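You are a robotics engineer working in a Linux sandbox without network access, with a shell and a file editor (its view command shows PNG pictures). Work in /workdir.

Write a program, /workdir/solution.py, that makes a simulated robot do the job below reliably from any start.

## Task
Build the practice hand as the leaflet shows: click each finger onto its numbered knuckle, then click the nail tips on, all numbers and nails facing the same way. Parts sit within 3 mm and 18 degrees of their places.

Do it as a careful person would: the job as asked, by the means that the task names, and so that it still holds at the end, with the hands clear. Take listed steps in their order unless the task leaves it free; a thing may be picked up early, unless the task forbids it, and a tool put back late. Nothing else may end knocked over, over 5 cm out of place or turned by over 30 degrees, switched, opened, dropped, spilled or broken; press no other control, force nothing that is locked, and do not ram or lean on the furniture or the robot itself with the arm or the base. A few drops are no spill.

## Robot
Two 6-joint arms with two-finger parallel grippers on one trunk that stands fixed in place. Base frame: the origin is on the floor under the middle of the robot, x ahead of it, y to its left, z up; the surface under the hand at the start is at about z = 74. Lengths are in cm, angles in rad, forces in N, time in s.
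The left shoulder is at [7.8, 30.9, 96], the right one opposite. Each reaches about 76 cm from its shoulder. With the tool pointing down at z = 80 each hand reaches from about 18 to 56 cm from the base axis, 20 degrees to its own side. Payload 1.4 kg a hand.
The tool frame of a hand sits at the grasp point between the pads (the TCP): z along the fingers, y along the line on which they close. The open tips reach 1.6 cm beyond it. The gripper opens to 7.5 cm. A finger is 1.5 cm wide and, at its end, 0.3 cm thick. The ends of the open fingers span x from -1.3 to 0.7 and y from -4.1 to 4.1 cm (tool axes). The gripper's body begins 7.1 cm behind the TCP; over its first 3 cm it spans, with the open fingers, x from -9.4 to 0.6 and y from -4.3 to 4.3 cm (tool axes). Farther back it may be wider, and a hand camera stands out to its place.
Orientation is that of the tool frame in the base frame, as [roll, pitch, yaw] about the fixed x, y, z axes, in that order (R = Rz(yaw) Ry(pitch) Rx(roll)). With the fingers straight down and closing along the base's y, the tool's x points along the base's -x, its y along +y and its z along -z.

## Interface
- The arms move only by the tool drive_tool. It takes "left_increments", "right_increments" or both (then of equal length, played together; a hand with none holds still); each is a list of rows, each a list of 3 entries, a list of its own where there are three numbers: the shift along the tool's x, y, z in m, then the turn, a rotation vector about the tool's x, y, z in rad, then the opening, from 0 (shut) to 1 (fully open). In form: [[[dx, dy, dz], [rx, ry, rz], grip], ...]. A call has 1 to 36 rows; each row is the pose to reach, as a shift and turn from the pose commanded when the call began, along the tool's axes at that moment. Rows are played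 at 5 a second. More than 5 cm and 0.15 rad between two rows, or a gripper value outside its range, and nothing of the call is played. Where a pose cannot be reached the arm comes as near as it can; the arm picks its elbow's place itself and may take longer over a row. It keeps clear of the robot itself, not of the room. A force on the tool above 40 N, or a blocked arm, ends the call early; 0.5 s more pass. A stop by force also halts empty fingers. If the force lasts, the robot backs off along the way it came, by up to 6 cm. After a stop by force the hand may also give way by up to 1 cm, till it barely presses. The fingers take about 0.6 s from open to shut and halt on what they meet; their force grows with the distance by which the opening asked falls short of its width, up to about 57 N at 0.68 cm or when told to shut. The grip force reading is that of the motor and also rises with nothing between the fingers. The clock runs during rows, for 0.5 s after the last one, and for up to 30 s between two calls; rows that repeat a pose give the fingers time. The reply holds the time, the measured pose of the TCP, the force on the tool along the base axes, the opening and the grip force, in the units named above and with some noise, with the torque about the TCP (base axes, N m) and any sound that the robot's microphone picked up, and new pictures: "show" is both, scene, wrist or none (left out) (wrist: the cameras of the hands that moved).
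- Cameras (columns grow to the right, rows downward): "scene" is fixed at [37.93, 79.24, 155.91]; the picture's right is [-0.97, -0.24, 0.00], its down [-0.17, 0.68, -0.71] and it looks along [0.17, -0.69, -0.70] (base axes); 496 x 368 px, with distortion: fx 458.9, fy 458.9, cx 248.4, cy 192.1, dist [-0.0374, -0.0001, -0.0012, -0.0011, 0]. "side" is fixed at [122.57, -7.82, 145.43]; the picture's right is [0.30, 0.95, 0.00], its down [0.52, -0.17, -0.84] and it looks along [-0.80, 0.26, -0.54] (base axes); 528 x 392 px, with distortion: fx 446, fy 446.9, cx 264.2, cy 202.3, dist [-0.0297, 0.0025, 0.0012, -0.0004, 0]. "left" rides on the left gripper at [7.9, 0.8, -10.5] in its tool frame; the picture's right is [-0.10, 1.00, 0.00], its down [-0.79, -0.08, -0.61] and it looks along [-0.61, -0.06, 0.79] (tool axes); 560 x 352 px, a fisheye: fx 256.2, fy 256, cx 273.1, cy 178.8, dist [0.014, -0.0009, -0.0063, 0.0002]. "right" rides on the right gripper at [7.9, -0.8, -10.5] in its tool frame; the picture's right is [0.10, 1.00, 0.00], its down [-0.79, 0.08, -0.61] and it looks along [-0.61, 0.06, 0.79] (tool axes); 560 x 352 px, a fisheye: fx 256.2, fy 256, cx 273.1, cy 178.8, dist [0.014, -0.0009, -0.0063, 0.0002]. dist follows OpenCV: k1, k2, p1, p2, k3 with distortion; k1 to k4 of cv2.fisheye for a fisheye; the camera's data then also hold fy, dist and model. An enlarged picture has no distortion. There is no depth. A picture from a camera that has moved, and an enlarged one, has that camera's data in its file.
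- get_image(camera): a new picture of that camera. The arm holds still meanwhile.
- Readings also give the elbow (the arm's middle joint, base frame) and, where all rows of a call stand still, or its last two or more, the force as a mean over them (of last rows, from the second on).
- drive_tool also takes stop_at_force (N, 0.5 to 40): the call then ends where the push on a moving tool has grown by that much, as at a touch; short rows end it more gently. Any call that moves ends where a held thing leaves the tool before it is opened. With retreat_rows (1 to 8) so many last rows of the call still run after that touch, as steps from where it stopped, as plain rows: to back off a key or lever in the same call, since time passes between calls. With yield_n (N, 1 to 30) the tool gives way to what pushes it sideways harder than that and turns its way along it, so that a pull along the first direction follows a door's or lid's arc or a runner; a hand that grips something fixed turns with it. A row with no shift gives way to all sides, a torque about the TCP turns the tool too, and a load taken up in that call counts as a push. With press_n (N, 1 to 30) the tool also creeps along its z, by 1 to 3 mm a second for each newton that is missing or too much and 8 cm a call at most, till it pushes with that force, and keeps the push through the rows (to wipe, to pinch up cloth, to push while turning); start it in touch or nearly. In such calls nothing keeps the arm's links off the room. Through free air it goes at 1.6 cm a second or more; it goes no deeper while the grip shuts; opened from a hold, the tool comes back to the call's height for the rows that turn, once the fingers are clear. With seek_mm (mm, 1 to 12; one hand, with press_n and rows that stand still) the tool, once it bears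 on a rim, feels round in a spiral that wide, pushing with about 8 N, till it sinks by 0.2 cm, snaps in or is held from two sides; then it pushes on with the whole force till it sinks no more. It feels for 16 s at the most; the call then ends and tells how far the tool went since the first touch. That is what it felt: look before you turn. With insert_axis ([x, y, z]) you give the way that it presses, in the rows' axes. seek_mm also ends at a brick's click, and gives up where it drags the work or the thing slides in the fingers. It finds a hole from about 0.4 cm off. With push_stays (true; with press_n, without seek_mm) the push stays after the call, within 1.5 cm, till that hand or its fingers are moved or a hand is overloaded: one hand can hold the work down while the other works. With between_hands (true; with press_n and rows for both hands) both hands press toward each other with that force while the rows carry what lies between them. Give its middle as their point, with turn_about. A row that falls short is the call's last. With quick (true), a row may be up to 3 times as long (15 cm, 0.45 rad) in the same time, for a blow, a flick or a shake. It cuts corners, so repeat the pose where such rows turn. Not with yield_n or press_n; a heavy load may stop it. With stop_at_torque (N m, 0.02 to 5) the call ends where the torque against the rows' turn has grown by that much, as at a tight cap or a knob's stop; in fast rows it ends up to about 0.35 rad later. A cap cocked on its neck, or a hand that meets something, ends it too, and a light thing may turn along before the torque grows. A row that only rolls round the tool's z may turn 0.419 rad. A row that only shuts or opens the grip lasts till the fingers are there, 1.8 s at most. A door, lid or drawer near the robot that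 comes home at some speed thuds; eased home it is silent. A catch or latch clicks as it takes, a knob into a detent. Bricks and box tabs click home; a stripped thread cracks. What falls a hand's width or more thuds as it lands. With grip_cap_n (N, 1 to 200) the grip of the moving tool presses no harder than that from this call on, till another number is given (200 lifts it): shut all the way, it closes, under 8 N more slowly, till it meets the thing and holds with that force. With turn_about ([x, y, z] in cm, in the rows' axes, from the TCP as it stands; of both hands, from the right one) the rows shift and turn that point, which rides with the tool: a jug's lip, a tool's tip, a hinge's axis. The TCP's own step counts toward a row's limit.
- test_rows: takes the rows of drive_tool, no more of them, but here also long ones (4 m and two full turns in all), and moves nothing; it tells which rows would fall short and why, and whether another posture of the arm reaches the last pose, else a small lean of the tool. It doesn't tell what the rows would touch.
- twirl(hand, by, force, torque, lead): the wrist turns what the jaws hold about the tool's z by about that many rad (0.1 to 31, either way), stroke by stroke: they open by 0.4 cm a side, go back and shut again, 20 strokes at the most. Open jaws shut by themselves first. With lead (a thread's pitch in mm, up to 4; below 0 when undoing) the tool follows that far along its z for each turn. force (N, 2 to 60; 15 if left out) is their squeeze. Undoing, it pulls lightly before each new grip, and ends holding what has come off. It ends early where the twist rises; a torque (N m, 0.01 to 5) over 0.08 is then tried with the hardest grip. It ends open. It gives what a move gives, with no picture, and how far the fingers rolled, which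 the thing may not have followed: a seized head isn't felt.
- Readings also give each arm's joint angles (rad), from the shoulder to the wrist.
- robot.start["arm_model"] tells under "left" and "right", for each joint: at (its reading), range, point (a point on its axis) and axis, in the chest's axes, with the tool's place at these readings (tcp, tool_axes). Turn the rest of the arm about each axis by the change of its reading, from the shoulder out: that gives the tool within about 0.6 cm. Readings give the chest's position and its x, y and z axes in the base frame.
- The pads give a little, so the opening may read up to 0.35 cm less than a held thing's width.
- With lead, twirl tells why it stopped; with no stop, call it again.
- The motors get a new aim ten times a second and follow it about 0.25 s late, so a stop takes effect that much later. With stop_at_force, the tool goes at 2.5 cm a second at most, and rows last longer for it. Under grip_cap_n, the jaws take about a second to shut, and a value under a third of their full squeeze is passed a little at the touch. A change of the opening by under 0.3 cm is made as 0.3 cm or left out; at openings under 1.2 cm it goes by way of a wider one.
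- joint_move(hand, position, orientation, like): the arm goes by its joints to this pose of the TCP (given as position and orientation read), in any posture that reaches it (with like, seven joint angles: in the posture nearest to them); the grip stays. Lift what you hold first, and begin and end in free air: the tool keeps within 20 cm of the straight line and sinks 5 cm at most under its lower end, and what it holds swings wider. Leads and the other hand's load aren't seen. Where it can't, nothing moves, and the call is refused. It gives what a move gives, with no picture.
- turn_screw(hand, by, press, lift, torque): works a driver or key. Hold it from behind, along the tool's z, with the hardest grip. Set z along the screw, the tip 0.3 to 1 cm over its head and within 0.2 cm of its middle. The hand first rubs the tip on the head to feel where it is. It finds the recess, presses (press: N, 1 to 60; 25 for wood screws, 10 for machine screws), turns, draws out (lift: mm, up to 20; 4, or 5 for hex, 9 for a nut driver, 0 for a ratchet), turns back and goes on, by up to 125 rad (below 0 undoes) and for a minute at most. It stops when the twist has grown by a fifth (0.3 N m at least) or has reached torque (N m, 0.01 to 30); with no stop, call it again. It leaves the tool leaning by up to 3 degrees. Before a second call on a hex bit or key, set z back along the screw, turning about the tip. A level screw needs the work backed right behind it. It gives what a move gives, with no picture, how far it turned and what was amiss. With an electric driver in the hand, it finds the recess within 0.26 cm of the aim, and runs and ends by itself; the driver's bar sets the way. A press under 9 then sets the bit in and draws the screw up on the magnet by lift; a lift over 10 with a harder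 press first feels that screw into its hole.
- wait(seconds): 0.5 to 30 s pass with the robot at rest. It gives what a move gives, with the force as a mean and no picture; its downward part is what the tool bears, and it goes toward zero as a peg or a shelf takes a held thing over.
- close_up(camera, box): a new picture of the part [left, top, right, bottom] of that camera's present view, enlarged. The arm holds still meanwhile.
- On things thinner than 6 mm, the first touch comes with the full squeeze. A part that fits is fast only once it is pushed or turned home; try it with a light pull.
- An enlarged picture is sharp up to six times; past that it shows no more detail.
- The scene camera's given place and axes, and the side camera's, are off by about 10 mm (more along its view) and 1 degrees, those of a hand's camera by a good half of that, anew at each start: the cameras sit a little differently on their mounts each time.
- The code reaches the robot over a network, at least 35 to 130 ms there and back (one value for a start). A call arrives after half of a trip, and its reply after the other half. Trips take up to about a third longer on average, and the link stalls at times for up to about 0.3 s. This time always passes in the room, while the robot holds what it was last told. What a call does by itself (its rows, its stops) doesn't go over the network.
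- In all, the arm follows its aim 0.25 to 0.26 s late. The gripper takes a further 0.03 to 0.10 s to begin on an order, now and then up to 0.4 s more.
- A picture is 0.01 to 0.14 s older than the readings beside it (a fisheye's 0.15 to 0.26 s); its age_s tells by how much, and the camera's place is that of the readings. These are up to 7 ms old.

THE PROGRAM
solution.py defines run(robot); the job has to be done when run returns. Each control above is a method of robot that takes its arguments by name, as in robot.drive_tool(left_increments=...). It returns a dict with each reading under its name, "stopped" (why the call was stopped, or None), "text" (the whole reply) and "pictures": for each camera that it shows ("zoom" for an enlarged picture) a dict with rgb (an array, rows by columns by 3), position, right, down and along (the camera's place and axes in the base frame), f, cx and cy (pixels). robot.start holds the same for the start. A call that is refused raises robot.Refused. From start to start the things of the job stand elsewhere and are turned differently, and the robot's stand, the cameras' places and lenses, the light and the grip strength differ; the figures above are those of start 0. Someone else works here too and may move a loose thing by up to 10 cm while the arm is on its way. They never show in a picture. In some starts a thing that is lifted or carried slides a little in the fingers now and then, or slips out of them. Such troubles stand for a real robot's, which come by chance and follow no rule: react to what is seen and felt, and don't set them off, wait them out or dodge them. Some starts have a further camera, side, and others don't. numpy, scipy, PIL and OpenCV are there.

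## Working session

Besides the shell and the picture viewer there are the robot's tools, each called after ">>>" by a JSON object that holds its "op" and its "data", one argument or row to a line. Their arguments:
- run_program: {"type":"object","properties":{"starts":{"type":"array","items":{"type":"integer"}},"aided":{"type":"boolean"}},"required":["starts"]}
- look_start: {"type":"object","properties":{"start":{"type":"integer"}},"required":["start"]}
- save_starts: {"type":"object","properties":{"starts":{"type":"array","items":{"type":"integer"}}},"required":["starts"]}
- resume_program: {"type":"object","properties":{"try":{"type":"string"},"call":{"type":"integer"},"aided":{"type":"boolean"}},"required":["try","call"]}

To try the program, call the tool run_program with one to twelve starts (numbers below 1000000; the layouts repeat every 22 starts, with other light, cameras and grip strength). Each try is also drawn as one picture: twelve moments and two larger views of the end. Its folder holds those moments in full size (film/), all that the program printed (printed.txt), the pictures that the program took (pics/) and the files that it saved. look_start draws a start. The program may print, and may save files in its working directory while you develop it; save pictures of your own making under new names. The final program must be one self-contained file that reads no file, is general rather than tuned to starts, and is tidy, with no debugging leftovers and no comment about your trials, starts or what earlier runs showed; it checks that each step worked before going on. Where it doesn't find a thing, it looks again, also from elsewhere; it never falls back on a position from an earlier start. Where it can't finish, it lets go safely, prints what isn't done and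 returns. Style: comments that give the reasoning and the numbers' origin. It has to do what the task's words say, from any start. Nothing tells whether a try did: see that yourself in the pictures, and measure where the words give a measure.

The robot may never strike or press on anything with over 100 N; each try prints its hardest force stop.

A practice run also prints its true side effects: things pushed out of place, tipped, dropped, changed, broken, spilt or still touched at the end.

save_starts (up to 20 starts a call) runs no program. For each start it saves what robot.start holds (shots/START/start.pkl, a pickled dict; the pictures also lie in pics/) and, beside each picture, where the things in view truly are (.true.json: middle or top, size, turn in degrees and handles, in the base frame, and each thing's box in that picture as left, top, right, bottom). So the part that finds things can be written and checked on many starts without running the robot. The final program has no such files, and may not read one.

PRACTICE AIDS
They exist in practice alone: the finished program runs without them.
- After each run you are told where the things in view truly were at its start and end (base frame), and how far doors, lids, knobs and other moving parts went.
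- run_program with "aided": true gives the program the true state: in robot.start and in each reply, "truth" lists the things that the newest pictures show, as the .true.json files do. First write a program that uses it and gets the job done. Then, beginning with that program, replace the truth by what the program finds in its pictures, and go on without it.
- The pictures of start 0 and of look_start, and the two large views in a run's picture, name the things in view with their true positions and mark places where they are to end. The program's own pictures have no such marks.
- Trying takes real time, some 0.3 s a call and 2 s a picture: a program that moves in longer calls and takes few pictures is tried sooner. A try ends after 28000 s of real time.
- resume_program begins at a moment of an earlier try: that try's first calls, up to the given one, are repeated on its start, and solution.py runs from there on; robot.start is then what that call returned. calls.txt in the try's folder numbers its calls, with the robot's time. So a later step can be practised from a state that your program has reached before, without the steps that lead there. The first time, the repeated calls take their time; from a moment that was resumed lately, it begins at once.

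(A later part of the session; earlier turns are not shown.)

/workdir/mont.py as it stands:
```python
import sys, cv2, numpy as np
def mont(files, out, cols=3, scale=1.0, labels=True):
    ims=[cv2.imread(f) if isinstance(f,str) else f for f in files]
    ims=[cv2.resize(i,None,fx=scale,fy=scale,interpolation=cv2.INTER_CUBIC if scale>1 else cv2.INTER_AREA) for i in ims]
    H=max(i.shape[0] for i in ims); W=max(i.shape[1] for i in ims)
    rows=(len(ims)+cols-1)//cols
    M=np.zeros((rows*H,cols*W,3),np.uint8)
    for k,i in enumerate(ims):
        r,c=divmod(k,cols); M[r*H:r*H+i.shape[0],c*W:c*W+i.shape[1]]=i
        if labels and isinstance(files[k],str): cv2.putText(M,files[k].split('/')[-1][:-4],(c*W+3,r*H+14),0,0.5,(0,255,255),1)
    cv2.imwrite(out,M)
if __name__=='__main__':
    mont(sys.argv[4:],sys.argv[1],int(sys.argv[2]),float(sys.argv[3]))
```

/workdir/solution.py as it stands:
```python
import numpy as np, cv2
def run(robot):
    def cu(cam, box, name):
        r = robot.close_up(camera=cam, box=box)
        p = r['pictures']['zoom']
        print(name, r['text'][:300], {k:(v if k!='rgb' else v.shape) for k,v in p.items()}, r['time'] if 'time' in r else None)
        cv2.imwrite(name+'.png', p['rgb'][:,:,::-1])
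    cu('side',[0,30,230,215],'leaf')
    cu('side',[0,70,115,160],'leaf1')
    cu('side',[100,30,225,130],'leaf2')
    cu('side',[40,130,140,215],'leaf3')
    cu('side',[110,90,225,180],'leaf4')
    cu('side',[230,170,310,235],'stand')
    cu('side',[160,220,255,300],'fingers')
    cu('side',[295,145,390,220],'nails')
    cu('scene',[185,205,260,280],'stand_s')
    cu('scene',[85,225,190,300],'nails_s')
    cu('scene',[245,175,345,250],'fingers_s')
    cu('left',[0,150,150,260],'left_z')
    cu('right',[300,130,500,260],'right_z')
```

View /workdir/pics/a.png

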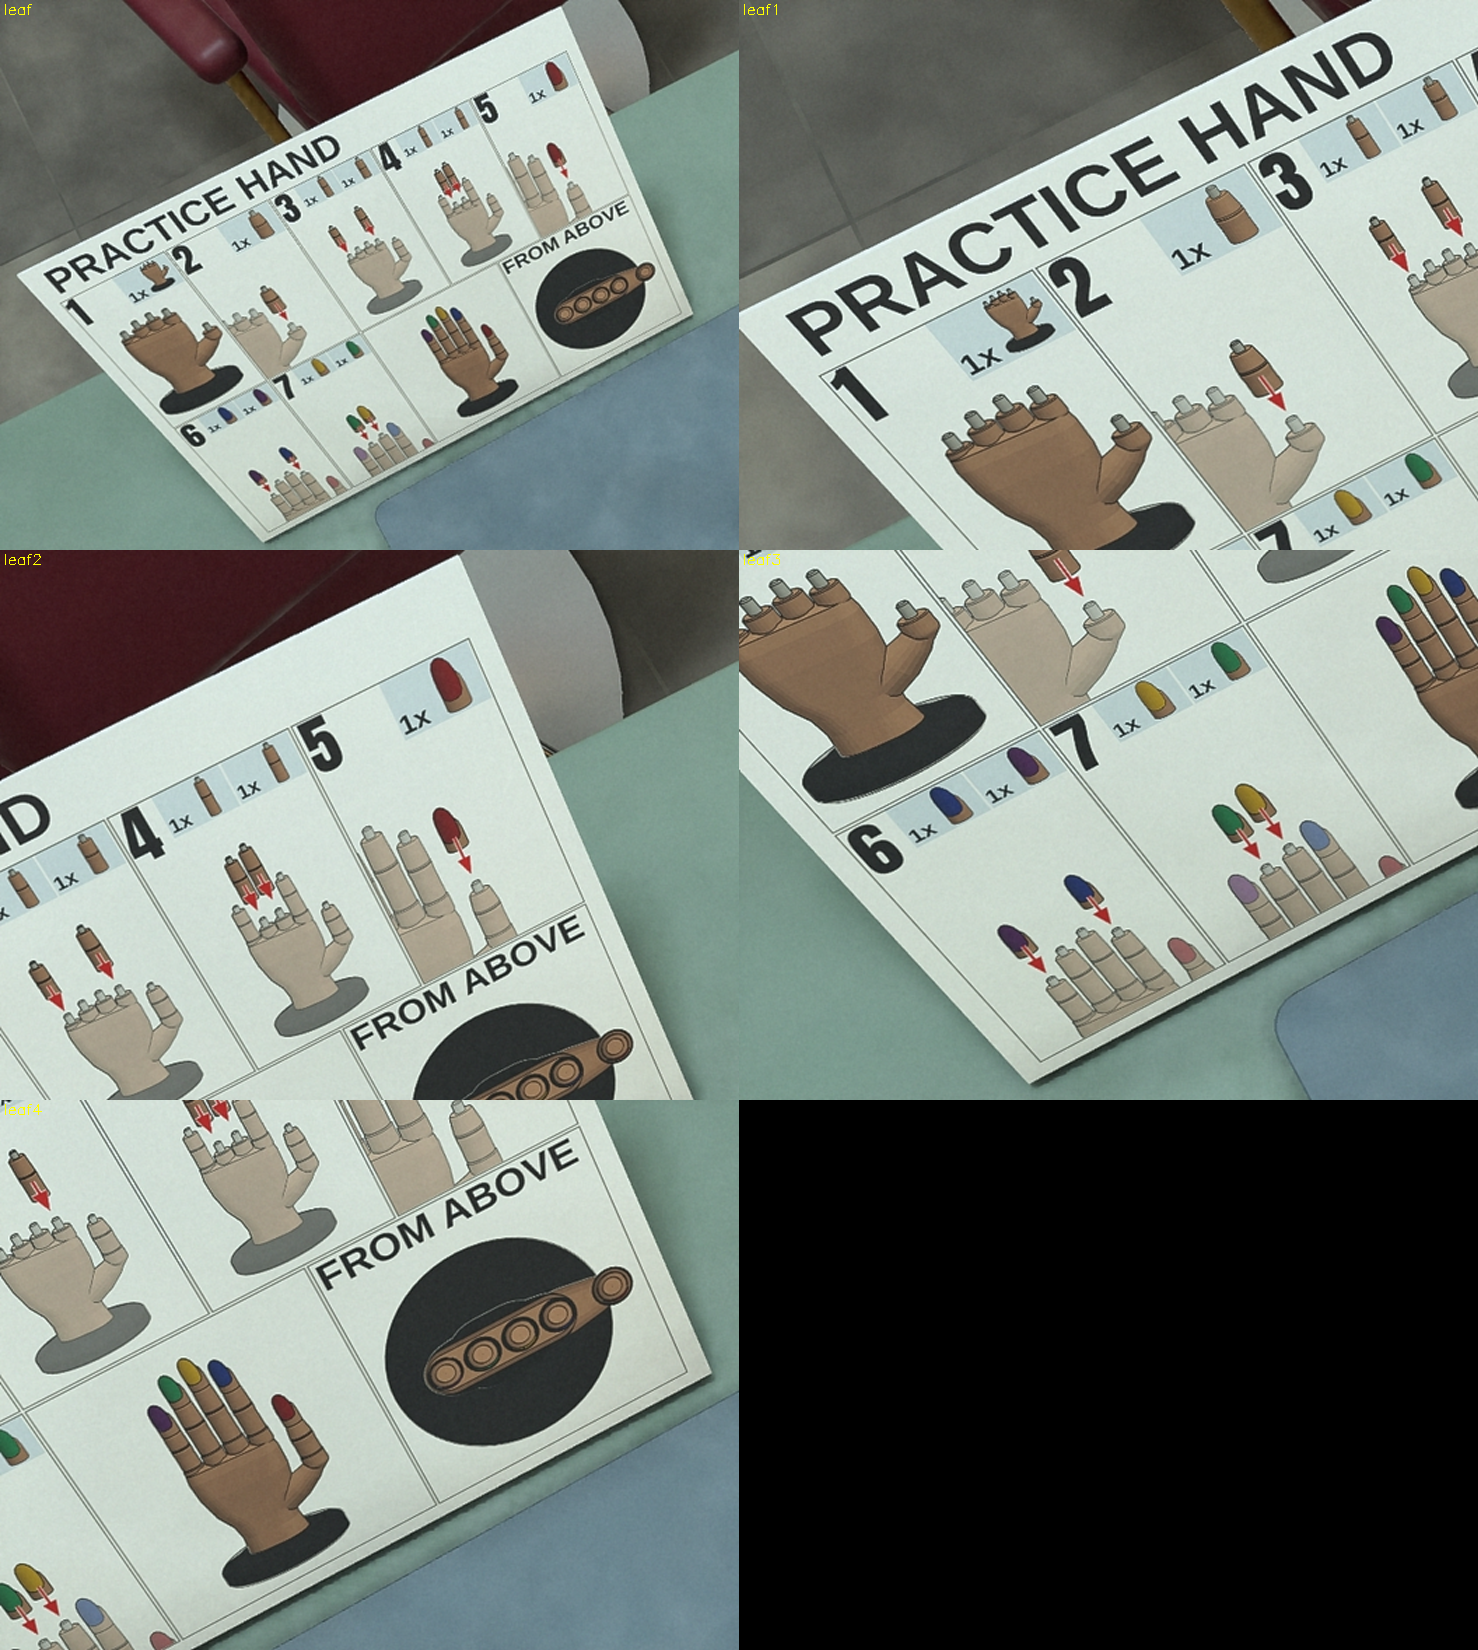

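View /workdir/pics/b.png

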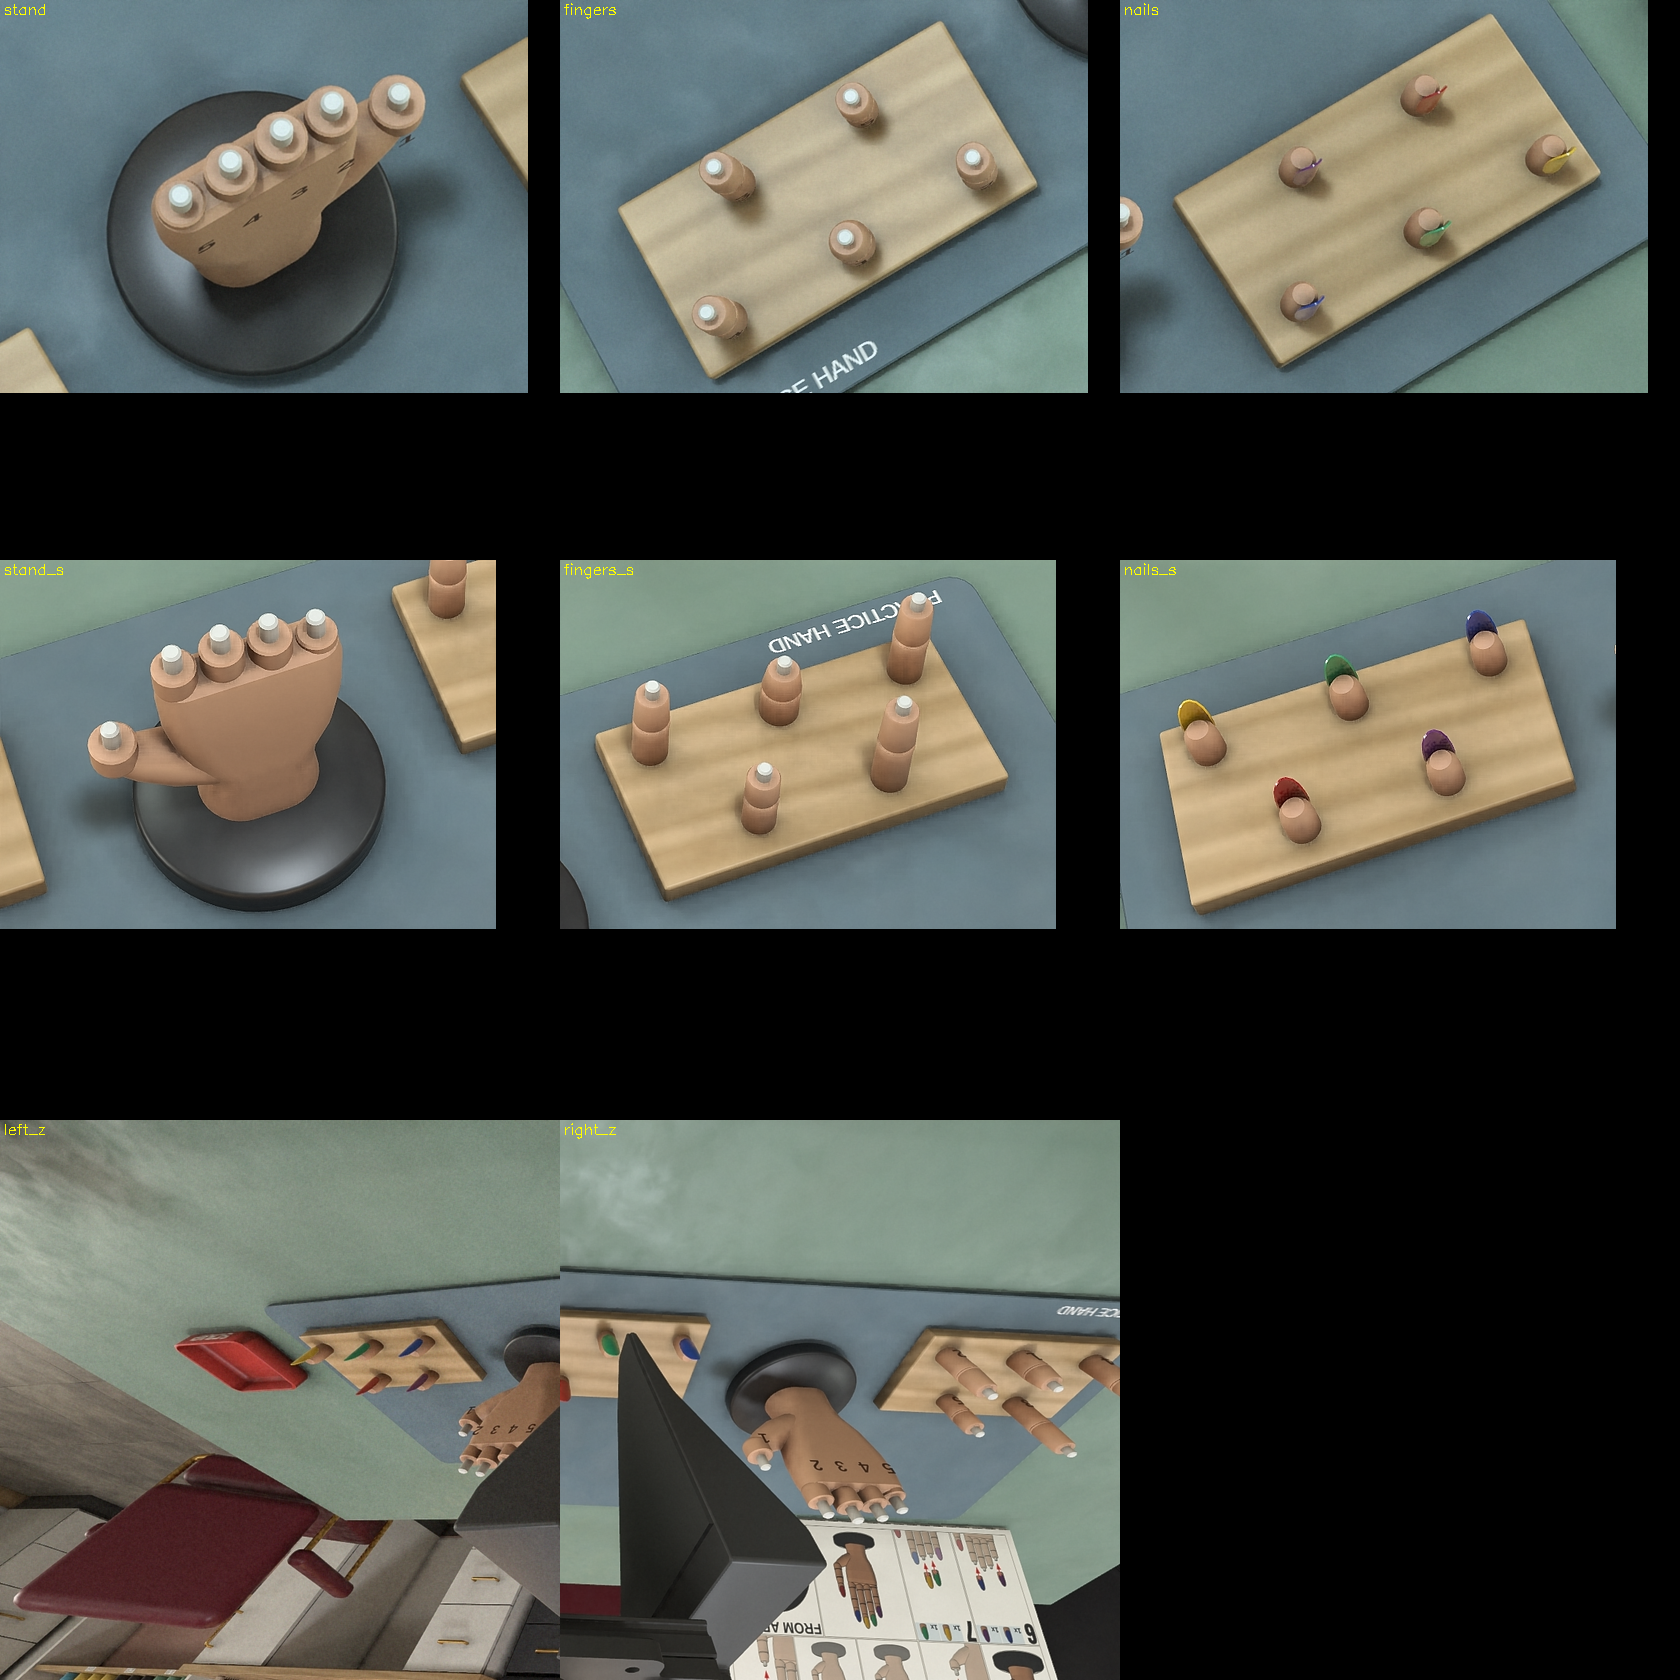

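```bash
cd /workdir; mkdir -p dev; cat > dev/kin.py <<'EOF'
import numpy as np, pickle
from scipy.spatial.transform import Rotation as Rot
def rv(v): return Rot.from_rotvec(v).as_matrix()
class Kin:
    def __init__(s, m, chest=(0,0,96.)):
        s.idx=[0,1,3,4,5,6]
        s.q0=np.array(m['at'])[s.idx]; s.rng=np.array(m['range'])[s.idx]
        s.P=np.array(m['point'])[s.idx]+chest; s.A=np.array(m['axis'])[s.idx]; s.A/=np.linalg.norm(s.A,axis=1)[:,None]
        s.tcp=np.array(m['tcp'])+chest; s.R0=Rot.from_matrix(np.array(m['tool_axes']).T).as_matrix()
    def fk(s,q):
        R=np.eye(3); t=np.zeros(3); P=[];A=[]
        for i in range(6):
            p=R@s.P[i]+t; a=R@s.A[i]; P.append(p);A.append(a)
            Q=rv(a*(q[i]-s.q0[i])); R=Q@R; t=Q@(t-p)+p
        return R@s.tcp+t, R@s.R0, np.array(P), np.array(A)
    def jac(s,q):
        p,R,P,A=s.fk(q); return np.vstack([np.cross(A,p-P).T,A.T])
    def ik(s,p,R,q=None,n=60):
        q=s.q0.copy() if q is None else q.copy()
        for _ in range(n):
            pp,RR,P,A=s.fk(q)
            e=np.r_[p-pp,20*Rot.from_matrix(R@RR.T).as_rotvec()]
            if np.linalg.norm(e)<1e-3: break
            J=np.vstack([np.cross(A,pp-P).T,20*A.T])
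            d=np.linalg.solve(J.T@J+0.5*np.eye(6),J.T@e); d*=min(1,0.4/np.abs(d).max())
            q=np.clip(q+d,s.rng[:,0],s.rng[:,1])
        return q,np.linalg.norm(e)
def tool(az,tilt):
    "tool z leans by tilt towards azimuth az; tool y horizontal"
    az,tilt=np.radians([az,tilt])
    R0=np.diag([-1.,1,-1])
    return rv([0,0,az])@rv([0,-tilt,0])@R0
if __name__=='__main__':
    s=pickle.load(open('/workdir/shots/0/start.pkl','rb'))
    K={h:Kin(s['arm_model'][h]) for h in ('left','right')}
    print(tool(0,30))
    for h in K:
        k=K[h]
        for q in ([0,0,np.pi/2,np.pi/2,np.pi/2,0],[0,1,3.05,0,np.pi/2,0],[0,1,0.035,0,np.pi/2,0]):
            p,R,P,A=k.fk(np.array(q)); print(h,q,p.round(2)); print(P.round(2)); print(A.round(2)); print(R.round(2))
EOF
python3 dev/kin.py | head -60
```

```text
[[-0.8660254  0.         0.5      ]
 [ 0.         1.         0.       ]
 [-0.5        0.        -0.8660254]]
left [0, 0, 1.5707963267948966, 1.5707963267948966, 1.5707963267948966, 0] [ 28.11  30.01 104.37]
[[  6.    30.    91.91]
 [  8.    30.    96.  ]
 [  8.    30.   122.4 ]
 [ 32.5   29.99 128.4 ]
 [ 36.45  30.   121.  ]
 [ 32.5   30.   117.47]]
[[ 0.  0. -1.]
 [ 0.  1.  0.]
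 [ 0.  1. -0.]
 [ 0.  1. -0.]
 [ 1. -0.  0.]
 [-0. -0.  1.]]
[[-1. -0.  0.]
 [-0.  1.  0.]
 [-0.  0. -1.]]
left [0, 1, 3.05, 0, 1.5707963267948966, 0] [-7.07 30.01 79.16]
[[  6.    30.    91.91]
 [  8.    30.    96.  ]
 [ 30.22  30.   110.27]
 [ 14.59  29.99  90.47]
 [ 11.18  30.    82.8 ]
 [  5.96  30.    83.75]]
[[ 0.    0.   -1.  ]
 [ 0.    1.    0.  ]
 [ 0.    1.   -0.  ]
 [ 0.    1.   -0.  ]
 [ 0.62 -0.   -0.79]
 [ 0.79 -0.    0.62]]
[[-0.62  0.   -0.79]
 [-0.    1.    0.  ]
 [ 0.79  0.   -0.62]]
left [0, 1, 0.035, 0, 1.5707963267948966, 0] [ 71.13  30.01 136.42]
[[  6.    30.    91.91]
 [  8.    30.    96.  ]
 [ 30.22  30.   110.27]
 [ 48.22  29.99 127.93]
 [ 52.57  30.   135.11]
 [ 57.63  30.   133.51]]
[[ 0.    0.   -1.  ]
 [ 0.    1.    0.  ]
 [ 0.    1.   -0.  ]
 [ 0.    1.   -0.  ]
 [-0.51  0.    0.86]
 [-0.86 -0.   -0.51]]
[[ 0.51 -0.    0.86]
 [-0.    1.    0.  ]
 [-0.86 -0.    0.51]]
right [0, 0, 1.5707963267948966, 1.5707963267948966, 1.5707963267948966, 0] [ 28.1  -30.   104.37]
[[  6.   -30.    91.91]
 [  8.   -30.    96.  ]
 [  8.   -30.   122.4 ]
 [ 32.51 -30.   128.4 ]
 [ 36.45 -30.   121.  ]
 [ 32.5  -30.   117.47]]
[[ 0.  0.  1.]
 [ 0.  1.  0.]
```

```bash
cd /workdir; cat > dev/reach.py <<'EOF'
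from kin import *
s=pickle.load(open('/workdir/shots/0/start.pkl','rb'))
K={h:Kin(s['arm_model'][h]) for h in ('left','right')}
def table(h,p,azs):
    k=K[h]; print(h,p)
    print('   tilt ',' '.join(f'{t:4d}' for t in range(0,91,10)))
    for az in azs:
        row=[]
        for t in range(0,91,10):
            q,e=k.ik(np.array(p,float),tool(az,t))
            m=min((q-k.rng[:,0]).min(),(k.rng[:,1]-q).min(), q[2]-0.24)
            row.append(f'{m:4.2f}' if e<0.05 else '   .')
        print(f'az {az:4d} ',' '.join(row))
for p in ([56,28,100],[52,3,100],[52,16,100]):
    table('left',p,[30,0,-30,-45,-60,-75,-90])
    table('right',p,[30,45,60,75,90])
table('left',[52,-20,79],[0,-30,-45,-60,-75,-90])
table('left',[56.5,50.5,81],[30,0,-30,-45,-60,-75,-90])
table('left',[45,15,81],[30,0,-30,-45,-60,-75,-90])
EOF
cd dev; python3 reach.py
```

```text
left [56, 28, 100]
   tilt     0   10   20   30   40   50   60   70   80   90
az   30     .    .    . 0.36 0.69 0.99 0.92 0.83 0.76 0.58
az    0     .    .    . 0.51 0.86 1.18 1.19 0.99 0.82 0.54
az  -30     .    .    . 0.40 0.73 1.04 1.00 0.92 0.87 0.57
az  -45     .    .    . 0.24 0.55 0.83 0.76 0.64 0.55 0.50
az  -60     .    .    .    . 0.25 0.48 0.58 0.41 0.27 0.20
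az  -75     .    .    .    .    .    .    . 0.06    .    .
az  -90     .    .    .    .    .    .    .    .    .    .
right [56, 28, 100]
   tilt     0   10   20   30   40   50   60   70   80   90
az   30     .    .    .    .    .    .    .    .    .    .
az   45     .    .    .    .    .    .    .    .    . 0.23
az   60     .    .    .    .    .    .    .    .    . 0.06
az   75     .    .    .    .    .    .    .    .    .    .
az   90     .    .    .    .    .    .    .    .    .    .
left [52, 3, 100]
   tilt     0   10   20   30   40   50   60   70   80   90
az   30     .    .    .    .    . 0.23 0.53 0.40 0.25 0.17
az    0     .    .    .    . 0.62 0.96 0.96 0.88 0.82 0.62
az  -30     .    .    . 0.34 0.78 1.13 1.34 1.13 0.93 0.58
az  -45     .    .    . 0.27 0.75 1.09 1.25 1.16 0.95 0.59
az  -60     .    .    .    . 0.62 0.97 0.98 0.90 0.84 0.62
az  -75     .    .    .    . 0.39 0.72 0.74 0.62 0.53 0.48
az  -90     .    .    .    .    . 0.27 0.57 0.40 0.26 0.19
right [52, 3, 100]
   tilt     0   10   20   30   40   50   60   70   80   90
az   30     .    .    .    . 0.57 1.00 1.29 1.29 0.97 0.63
az   45     .    .    .    . 0.56 0.99 1.29 1.30 0.98 0.63
az   60     .    .    .    . 0.41 0.89 1.08 1.02 0.97 0.66
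az   75     .    .    .    .    . 0.66 0.83 0.73 0.65 0.61
az   90     .    .    .    .    .    . 0.59 0.48 0.36 0.31
left [52, 16, 100]
   tilt     0   10   20   30   40   50   60   70   80   90
az   30     .    .    . 0.28 0.53 0.78 0.69 0.56 0.45 0.40
az    0     .    . 0.15 0.53 0.85 1.15 1.15 0.95 0.79 0.53
az  -30     .    . 0.16 0.55 0.86 1.17 1.13 0.93 0.77 0.52
az  -45     .    . 0.09 0.47 0.77 1.06 0.99 0.91 0.85 0.55
az  -60     .    .    . 0.33 0.59 0.85 0.75 0.62 0.53 0.48
az  -75     .    .    . 0.11 0.32 0.52 0.57 0.40 0.26 0.18
az  -90     .    .    .    .    . 0.01 0.07 0.08    .    .
right [52, 16, 100]
   tilt     0   10   20   30   40   50   60   70   80   90
az   30     .    .    .    .    .    . 0.61 0.97 1.17 0.82
az   45     .    .    .    .    .    . 0.68 1.02 1.14 0.80
az   60     .    .    .    .    .    . 0.61 0.97 1.17 0.82
az   75     .    .    .    .    .    . 0.29 0.79 0.87 0.85
az   90     .    .    .    .    .    .    . 0.33 0.57 0.53
left [52, -20, 79]
   tilt     0   10   20   30   40   50   60   70   80   90
az    0     .    .    .    .    .    .    . 0.24 0.49 0.47
az  -30     .    .    .    .    . 0.29 0.74 0.85 0.76 0.47
az  -45     .    .    .    .    . 0.44 0.82 0.88 0.71 0.43
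az  -60     .    .    .    .    . 0.37 0.78 0.87 0.73 0.45
az  -75     .    .    .    .    .    . 0.60 0.81 0.77 0.54
az  -90     .    .    .    .    .    .    . 0.49 0.63 0.54
left [56.5, 50.5, 81]
   tilt     0   10   20   30   40   50   60   70   80   90
az   30     .    . 0.60 1.02 1.28 1.29 0.98 0.63 0.29    .
az    0     .    . 0.57 0.97 1.25 1.18 1.07 0.72 0.36 0.03
az  -30     .    . 0.35 0.70 0.94 0.80 0.65 0.51 0.39 0.26
az  -45     .    .    . 0.43 0.59 0.69 0.52 0.34 0.17 0.06
az  -60     .    .    .    .    .    .    .    .    .    .
az  -75     .    .    .    .    .    .    .    .    .    .
az  -90     .    .    .    .    .    .    .    .    .    .
left [45, 15, 81]
   tilt     0   10   20   30   40   50   60   70   80   90
az   30  0.58 0.76 0.93 1.10 0.95 0.78 0.62 0.46 0.33    .
az    0  0.53 0.81 1.07 1.07 0.88 0.71 0.58 0.37    .    .
az  -30  0.53 0.82 1.10 1.04 0.84 0.67 0.53 0.27    .    .
az  -45  0.54 0.80 1.06 1.08 0.89 0.73 0.59 0.40    .    .
az  -60  0.56 0.78 1.00 1.14 0.98 0.84 0.72 0.63 0.21    .
az  -75  0.58 0.75 0.91 1.06 0.93 0.76 0.59 0.42 0.28    .
az  -90  0.61 0.71 0.80 0.79 0.74 0.67 0.49 0.31 0.14    .
```

```bash
cd /workdir; cat > dev/base.py <<'EOF'
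import numpy as np, cv2, pickle, os
from scipy.spatial.transform import Rotation as Rot
np.set_printoptions(precision=3, suppress=True, linewidth=200)
def rv(v): return Rot.from_rotvec(v).as_matrix()
def lg(R): return Rot.from_matrix(R).as_rotvec()
def tool(az,tilt):
    az,tilt=np.radians([az,tilt])
    return rv([0,0,az])@rv([0,-tilt,0])@np.diag([-1.,1,-1])
class Bot:
    def __init__(s,robot):
        s.r=robot; s.last=dict(robot.start); s.grip={'left':1.,'right':1.}; s.n=0; s.log=[]
    def upd(s,r):
        for k,v in r.items():
            if k not in('pictures',): s.last[k]=v
        return r
    def pose(s,h):
        return np.array(s.last[h+'_position']), Rot.from_euler('xyz',s.last[h+'_orientation']).as_matrix()
    def step(s,h,dp,dr=(0,0,0),grip=None,n=None,hold=0,v=2.5,**kw):
        p,R=s.pose(h); dp=np.array(dp,float); dr=np.array(dr,float)
        if grip is not None: s.grip[h]=grip
        if n is None: n=int(max(1,np.ceil(np.linalg.norm(dp)/v),np.ceil(np.linalg.norm(dr)/0.1)))
        rows=[[list(R.T@dp*k/n/100),list(R.T@dr*k/n),s.grip[h]] for k in range(1,n+1)]
        rows+= [rows[-1]]*hold
        r=s.upd(s.r.drive_tool(**{h+'_increments':rows},**kw))
        if r['stopped']: print('STOPPED',r['stopped'])
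        return r
    def go(s,h,p,R=None,it=1,**kw):
        for i in range(it):
            p0,R0=s.pose(h)
            r=s.step(h,np.array(p)-p0,lg(R@R0.T) if R is not None else (0,0,0),**kw)
        return r
    def keep(s,name,p,truth=None):
        d=dict(p); d['state']={k:v for k,v in s.last.items() if k not in('pictures','arm_model')}
        cv2.imwrite(name+'.png',p['rgb'][:,:,::-1]); d.pop('rgb'); pickle.dump(d,open(name+'.pkl','wb'))
        return p
    def img(s,cam,name):
        return s.keep(name,s.upd(s.r.get_image(camera=cam))['pictures'][cam])
    def cu(s,cam,box,name):
        return s.keep(name,s.upd(s.r.close_up(camera=cam,box=[float(b) for b in box]))['pictures']['zoom'])
def project(c,P):
    d=np.atleast_2d(P)-c['position']; x,y,z=d@c['right'],d@c['down'],d@c['along']
    if c.get('model')=='fisheye':
        r=np.hypot(x,y)+1e-9; t=np.arctan2(r,z); k=c['dist']; td=t*(1+k[0]*t**2+k[1]*t**4+k[2]*t**6+k[3]*t**8)
        x,y=x/r*td,y/r*td
    else:
        x,y=x/z,y/z
        if c.get('model')=='radial':
            k=c['dist']; r2=x*x+y*y; g=1+k[0]*r2+k[1]*r2**2
            x,y=x*g+2*k[2]*x*y+k[3]*(r2+2*x*x),y*g+k[2]*(r2+2*y*y)+2*k[3]*x*y
    return np.c_[c['f']*x+c['cx'],c.get('fy',c['f'])*y+c['cy']]
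def truth(r): return {t['name']:t for t in (r['truth']['things'] if isinstance(r['truth'],dict) and 'things' in r['truth'] else r['truth'])}
EOF
cat > dev/e1.py <<'EOF'
def run(robot):
    b=Bot(robot)
    print(str(robot.start['truth'])[:600])
    S=np.array([52.0,14.2,0])
    def box(c,P,h): 
        u=project(c,P)[0]; return [u[0]-h,u[1]-h,u[0]+h,u[1]+h]
    r=b.go('left',[40,18,92],tool(0,70)); print(r['text'])
    r=b.go('left',[40,16,90],tool(0,53)); print(r['text'])
    c=b.img('left','a0'); b.cu('left',box(c,S+[0,0,84],90),'a1');
    r=b.go('left',[46,16,92],tool(0,53)); print(r['text'])
    c=b.img('left','a2'); b.cu('left',box(c,S+[0,1.5,88],70),'a3');
    r=b.go('left',[38,18,92],tool(0,53))
    r=b.go('left',[38,34,84],tool(0,45)); print(r['text'])
    c=b.img('left','b0'); b.cu('left',box(c,[45.4,33.8,79],50),'b1');
    r=b.go('right',[36,-10,84],tool(0,45)); print(r['text'])
    r=b.go('right',[39,-5,81],tool(0,45)); print(r['text'])
    c=b.img('right','c0'); b.cu('right',box(c,[46,-5.2,78],40),'c1');
    r=b.go('right',[36,-10,90],tool(45,45))
    r=b.go('right',[45,-19,81],tool(80,45)); print(r['text'])
    c=b.img('right','c2'); b.cu('right',box(c,[46.1,-12.2,78],40),'c3');
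    r=b.go('right',[45,-19,100],tool(80,53))
    r=b.go('right',[38,8,100],tool(80,53)); print(r['text'])
    r=b.go('left',[38,24,103],tool(0,45),grip=0.22); print(r['text'])
    c=b.img('right','d0'); b.cu('right',box(c,[37,24,106],70),'d1');
    c=b.img('left','d2'); b.cu('left',[200,100,340,240],'d3')
    r=b.go('left',[38,20,103],tool(-80,0)); print(r['text'])
    c=b.img('right','d4'); b.cu('right',box(c,[38,20,106],70),'d5');
EOF
cat dev/base.py dev/e1.py > solution.py
```

```text
(no output)
```

>>> {"op": "run_program", "data": {
  "starts": [3],
  "aided": true
}}

```text
start 3: the program ran to its end; ended at 29 s after 29 calls; force stops 0; side effects: none; picture: runs/004_start3/film.png
truly, at the start (base frame, cm): practice hand stand middle [52.0, 14.2, 82.5], turned -89.0 degrees; practice thumb middle [45.4, 33.8, 78.4], turned -89.0 degrees; red nail tip middle [51.6, -8.6, 78.0], turned -89.0 degrees; practice index finger middle [45.5, 26.8, 79.1], turned -89.0 degrees; blue nail tip middle [45.9, 1.8, 78.0], turned -89.0 degrees; practice middle finger middle [50.9, 37.4, 79.6], turned -89.0 degrees; yellow nail tip middle [46.1, -12.2, 78.0], turned -89.0 degrees; practice ring finger middle [45.2, 40.8, 79.3], turned -89.0 degrees; green nail tip middle [46.0, -5.2, 78.0], turned -89.0 degrees; practice little finger middle [51.0, 30.4, 78.6], turned -89.0 degrees; purple nail tip middle [51.5, -1.6, 78.0], turned -89.0 degrees; nail peg block middle [48.8, -5.1, 75.8], turned -89.0 degrees; scrap tray middle [48.5, -27.5, 75.2], turned -90.0 degrees; finger peg block middle [48.2, 33.9, 76.0], turned -89.0 degrees
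truly, at the end (base frame, cm): practice hand stand middle [52.0, 14.2, 82.5], turned -89.0 degrees; practice thumb middle [45.4, 33.8, 78.4], turned -89.0 degrees; red nail tip middle [51.6, -8.6, 78.0], turned -89.0 degrees; practice index finger middle [45.5, 26.8, 79.1], turned -89.0 degrees; blue nail tip middle [45.9, 1.8, 78.0], turned -89.0 degrees; practice middle finger middle [50.9, 37.4, 79.6], turned -89.0 degrees; yellow nail tip middle [46.1, -12.2, 78.0], turned -89.0 degrees; practice ring finger middle [45.2, 40.8, 79.3], turned -89.0 degrees; green nail tip middle [46.0, -5.2, 78.0], turned -89.0 degrees; practice little finger middle [51.0, 30.4, 78.6], turned -89.0 degrees; purple nail tip middle [51.5, -1.6, 78.0], turned -89.0 degrees; nail peg block middle [48.8, -5.1, 75.8], turned -89.0 degrees; finger peg block middle [48.2, 33.9, 76.0], turned -89.0 degrees; practice hand board middle [57.0, 15.0, 74.4], turned -89.0 degrees; scrap tray middle [48.5, -27.5, 75.2], turned -90.0 degrees
0, 0.0], [0.0, 1.0, 0.0], [0.0, 0.0, 1.0]]
time: 22.5
left_position: [37.43, 33.97, 84.19]
left_orientation: [3.129, 0.775, -3.14]
left_force: [-0.1, -1.3, 0.8]
left_ft_torque: [0.01, 0.1, 0.05]
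left_gripper_width: 7.51
left_grasp_force: 0.0
left_joint angles: [-0.162, -0.065, 0.0, 2.663, -0.227, 1.471, -0.115]
left_elbow: [6.31, 30.0, 122.31]
right_position: [37.77, 7.42, 101.0]
right_orientation: [-3.124, 0.932, -1.728]
right_force: [-1.3, -1.5, -1.8]
right_ft_torque: [0.02, 0.0, 0.01]
right_gripper_width: 7.51
right_grasp_force: 0.0
right_joint angles: [0.733, 0.29, 0.0, 1.592, 0.442, 1.058, -0.443]
right_elbow: [13.1, -23.59, 121.32]
right joints allow a turn about the tool's z of: [2.443, -1.571]
chest position: [0.01, -0.02, 96.0]
chest axes: [[1.0, 0.0, 0.0], [0.0, 1.0, 0.0], [0.0, 0.0, 1.0]]
time: 24.9
left_position: [37.87, 24.15, 102.74]
left_orientation: [-3.138, 0.792, 3.133]
left_force: [-1.8, 2.1, -1.7]
left_ft_torque: [-0.04, -0.06, -0.09]
left_gripper_width: 1.67
left_grasp_force: 0.1
left_joint angles: [0.241, -0.33, 0.0, 2.068, 0.623, 1.731, 0.164]
left_elbow: [-0.4, 31.61, 120.99]
right_position: [37.78, 7.44, 101.01]
right_orientation: [-3.124, 0.933, -1.728]
right_force: [-3.1, -2.8, -0.6]
right_ft_torque: [-0.01, 0.04, 0.02]
right_gripper_width: 7.51
right_grasp_force: 0.0
right_joint angles: [0.733, 0.29, 0.0, 1.592, 0.442, 1.058, -0.443]
right_elbow: [13.1, -23.59, 121.32]
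left joints allow a turn about the tool's z of: [2.269, -1.92]
chest position: [0.01, -0.02, 96.0]
chest axes: [[1.0, 0.0, 0.0], [0.0, 1.0, 0.0], [0.0, 0.0, 1.0]]
time: 28.8
left_position: [37.92, 20.22, 102.99]
left_orientation: [3.112, 0.044, 1.831]
left_force: [-4.1, 2.2, -2.5]
left_ft_torque: [-0.06, -0.02, 0.04]
left_gripper_width: 1.67
left_grasp_force: 0.1
left_joint angles: [0.393, 0.316, 0.0, 1.251, 1.524, 1.553, -0.916]
left_elbow: [15.4, 26.08, 121.09]
left hand out of reach, approached as far as the arm can: row 16 (row 16: joint 4 at its end (1 is at the shoulder); short by 0.3 cm and 0.087 rad)
right_position: [37.79, 7.47, 101.03]
right_orientation: [-3.122, 0.934, -1.728]
right_force: [-1.9, -2.8, -1.0]
right_ft_torque: [0.0, 0.05, 0.05]
right_gripper_width: 7.51
right_grasp_force: 0.0
right_joint angles: [0.735, 0.29, 0.0, 1.59, 0.442, 1.058, -0.443]
right_elbow: [13.1, -23.59, 121.32]
left joints allow a turn about the tool's z of: [1.047, -0.175]
chest position: [0.01, -0.02, 96.0]
chest axes: [[1.0, 0.0, 0.0], [0.0, 1.0, 0.0], [0.0, 0.0, 1.0]]
```

```bash
cd /workdir/runs/004_start3; head -c 700 printed.txt; python3 ../../mont.py /workdir/pics/a.png 3 1 a0.png a2.png b0.png a1.png a3.png b1.png c1.png c3.png d3.png; python3 ../../mont.py /workdir/pics/b.png 2 1.2 d0.png d4.png d1.png d5.png
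```

```text
[{'name': 'practice hand stand', 'centre': [52.0, 14.2, 82.5], 'size': [13.5, 12.0, 15.5], 'yaw': -89.0, 'tilt': 0, 'foot_top_z': [74.8, 90.3]}, {'name': 'practice thumb', 'centre': [45.4, 33.8, 78.4], 'size': [2.0, 1.9, 4.4], 'yaw': -89.0, 'tilt': 0, 'foot_top_z': [76.2, 80.6]}, {'name': 'red nail tip', 'centre': [51.6, -8.6, 78.0], 'size': [1.6, 1.7, 3.7], 'yaw': -89.0, 'tilt': 0, 'foot_top_z': [76.2, 79.9]}, {'name': 'practice index finger', 'centre': [45.5, 26.8, 79.1], 'size': [1.8, 1.8, 5.8], 'yaw': -89.0, 'tilt': 0, 'foot_top_z': [76.2, 82.0]}, {'name': 'blue nail tip', 'centre': [45.9,
time: 3.4
left_position: [40.22, 17.93, 92.35]
left_orientation: [-3.117, 1.225, -3.117]
left_force
```

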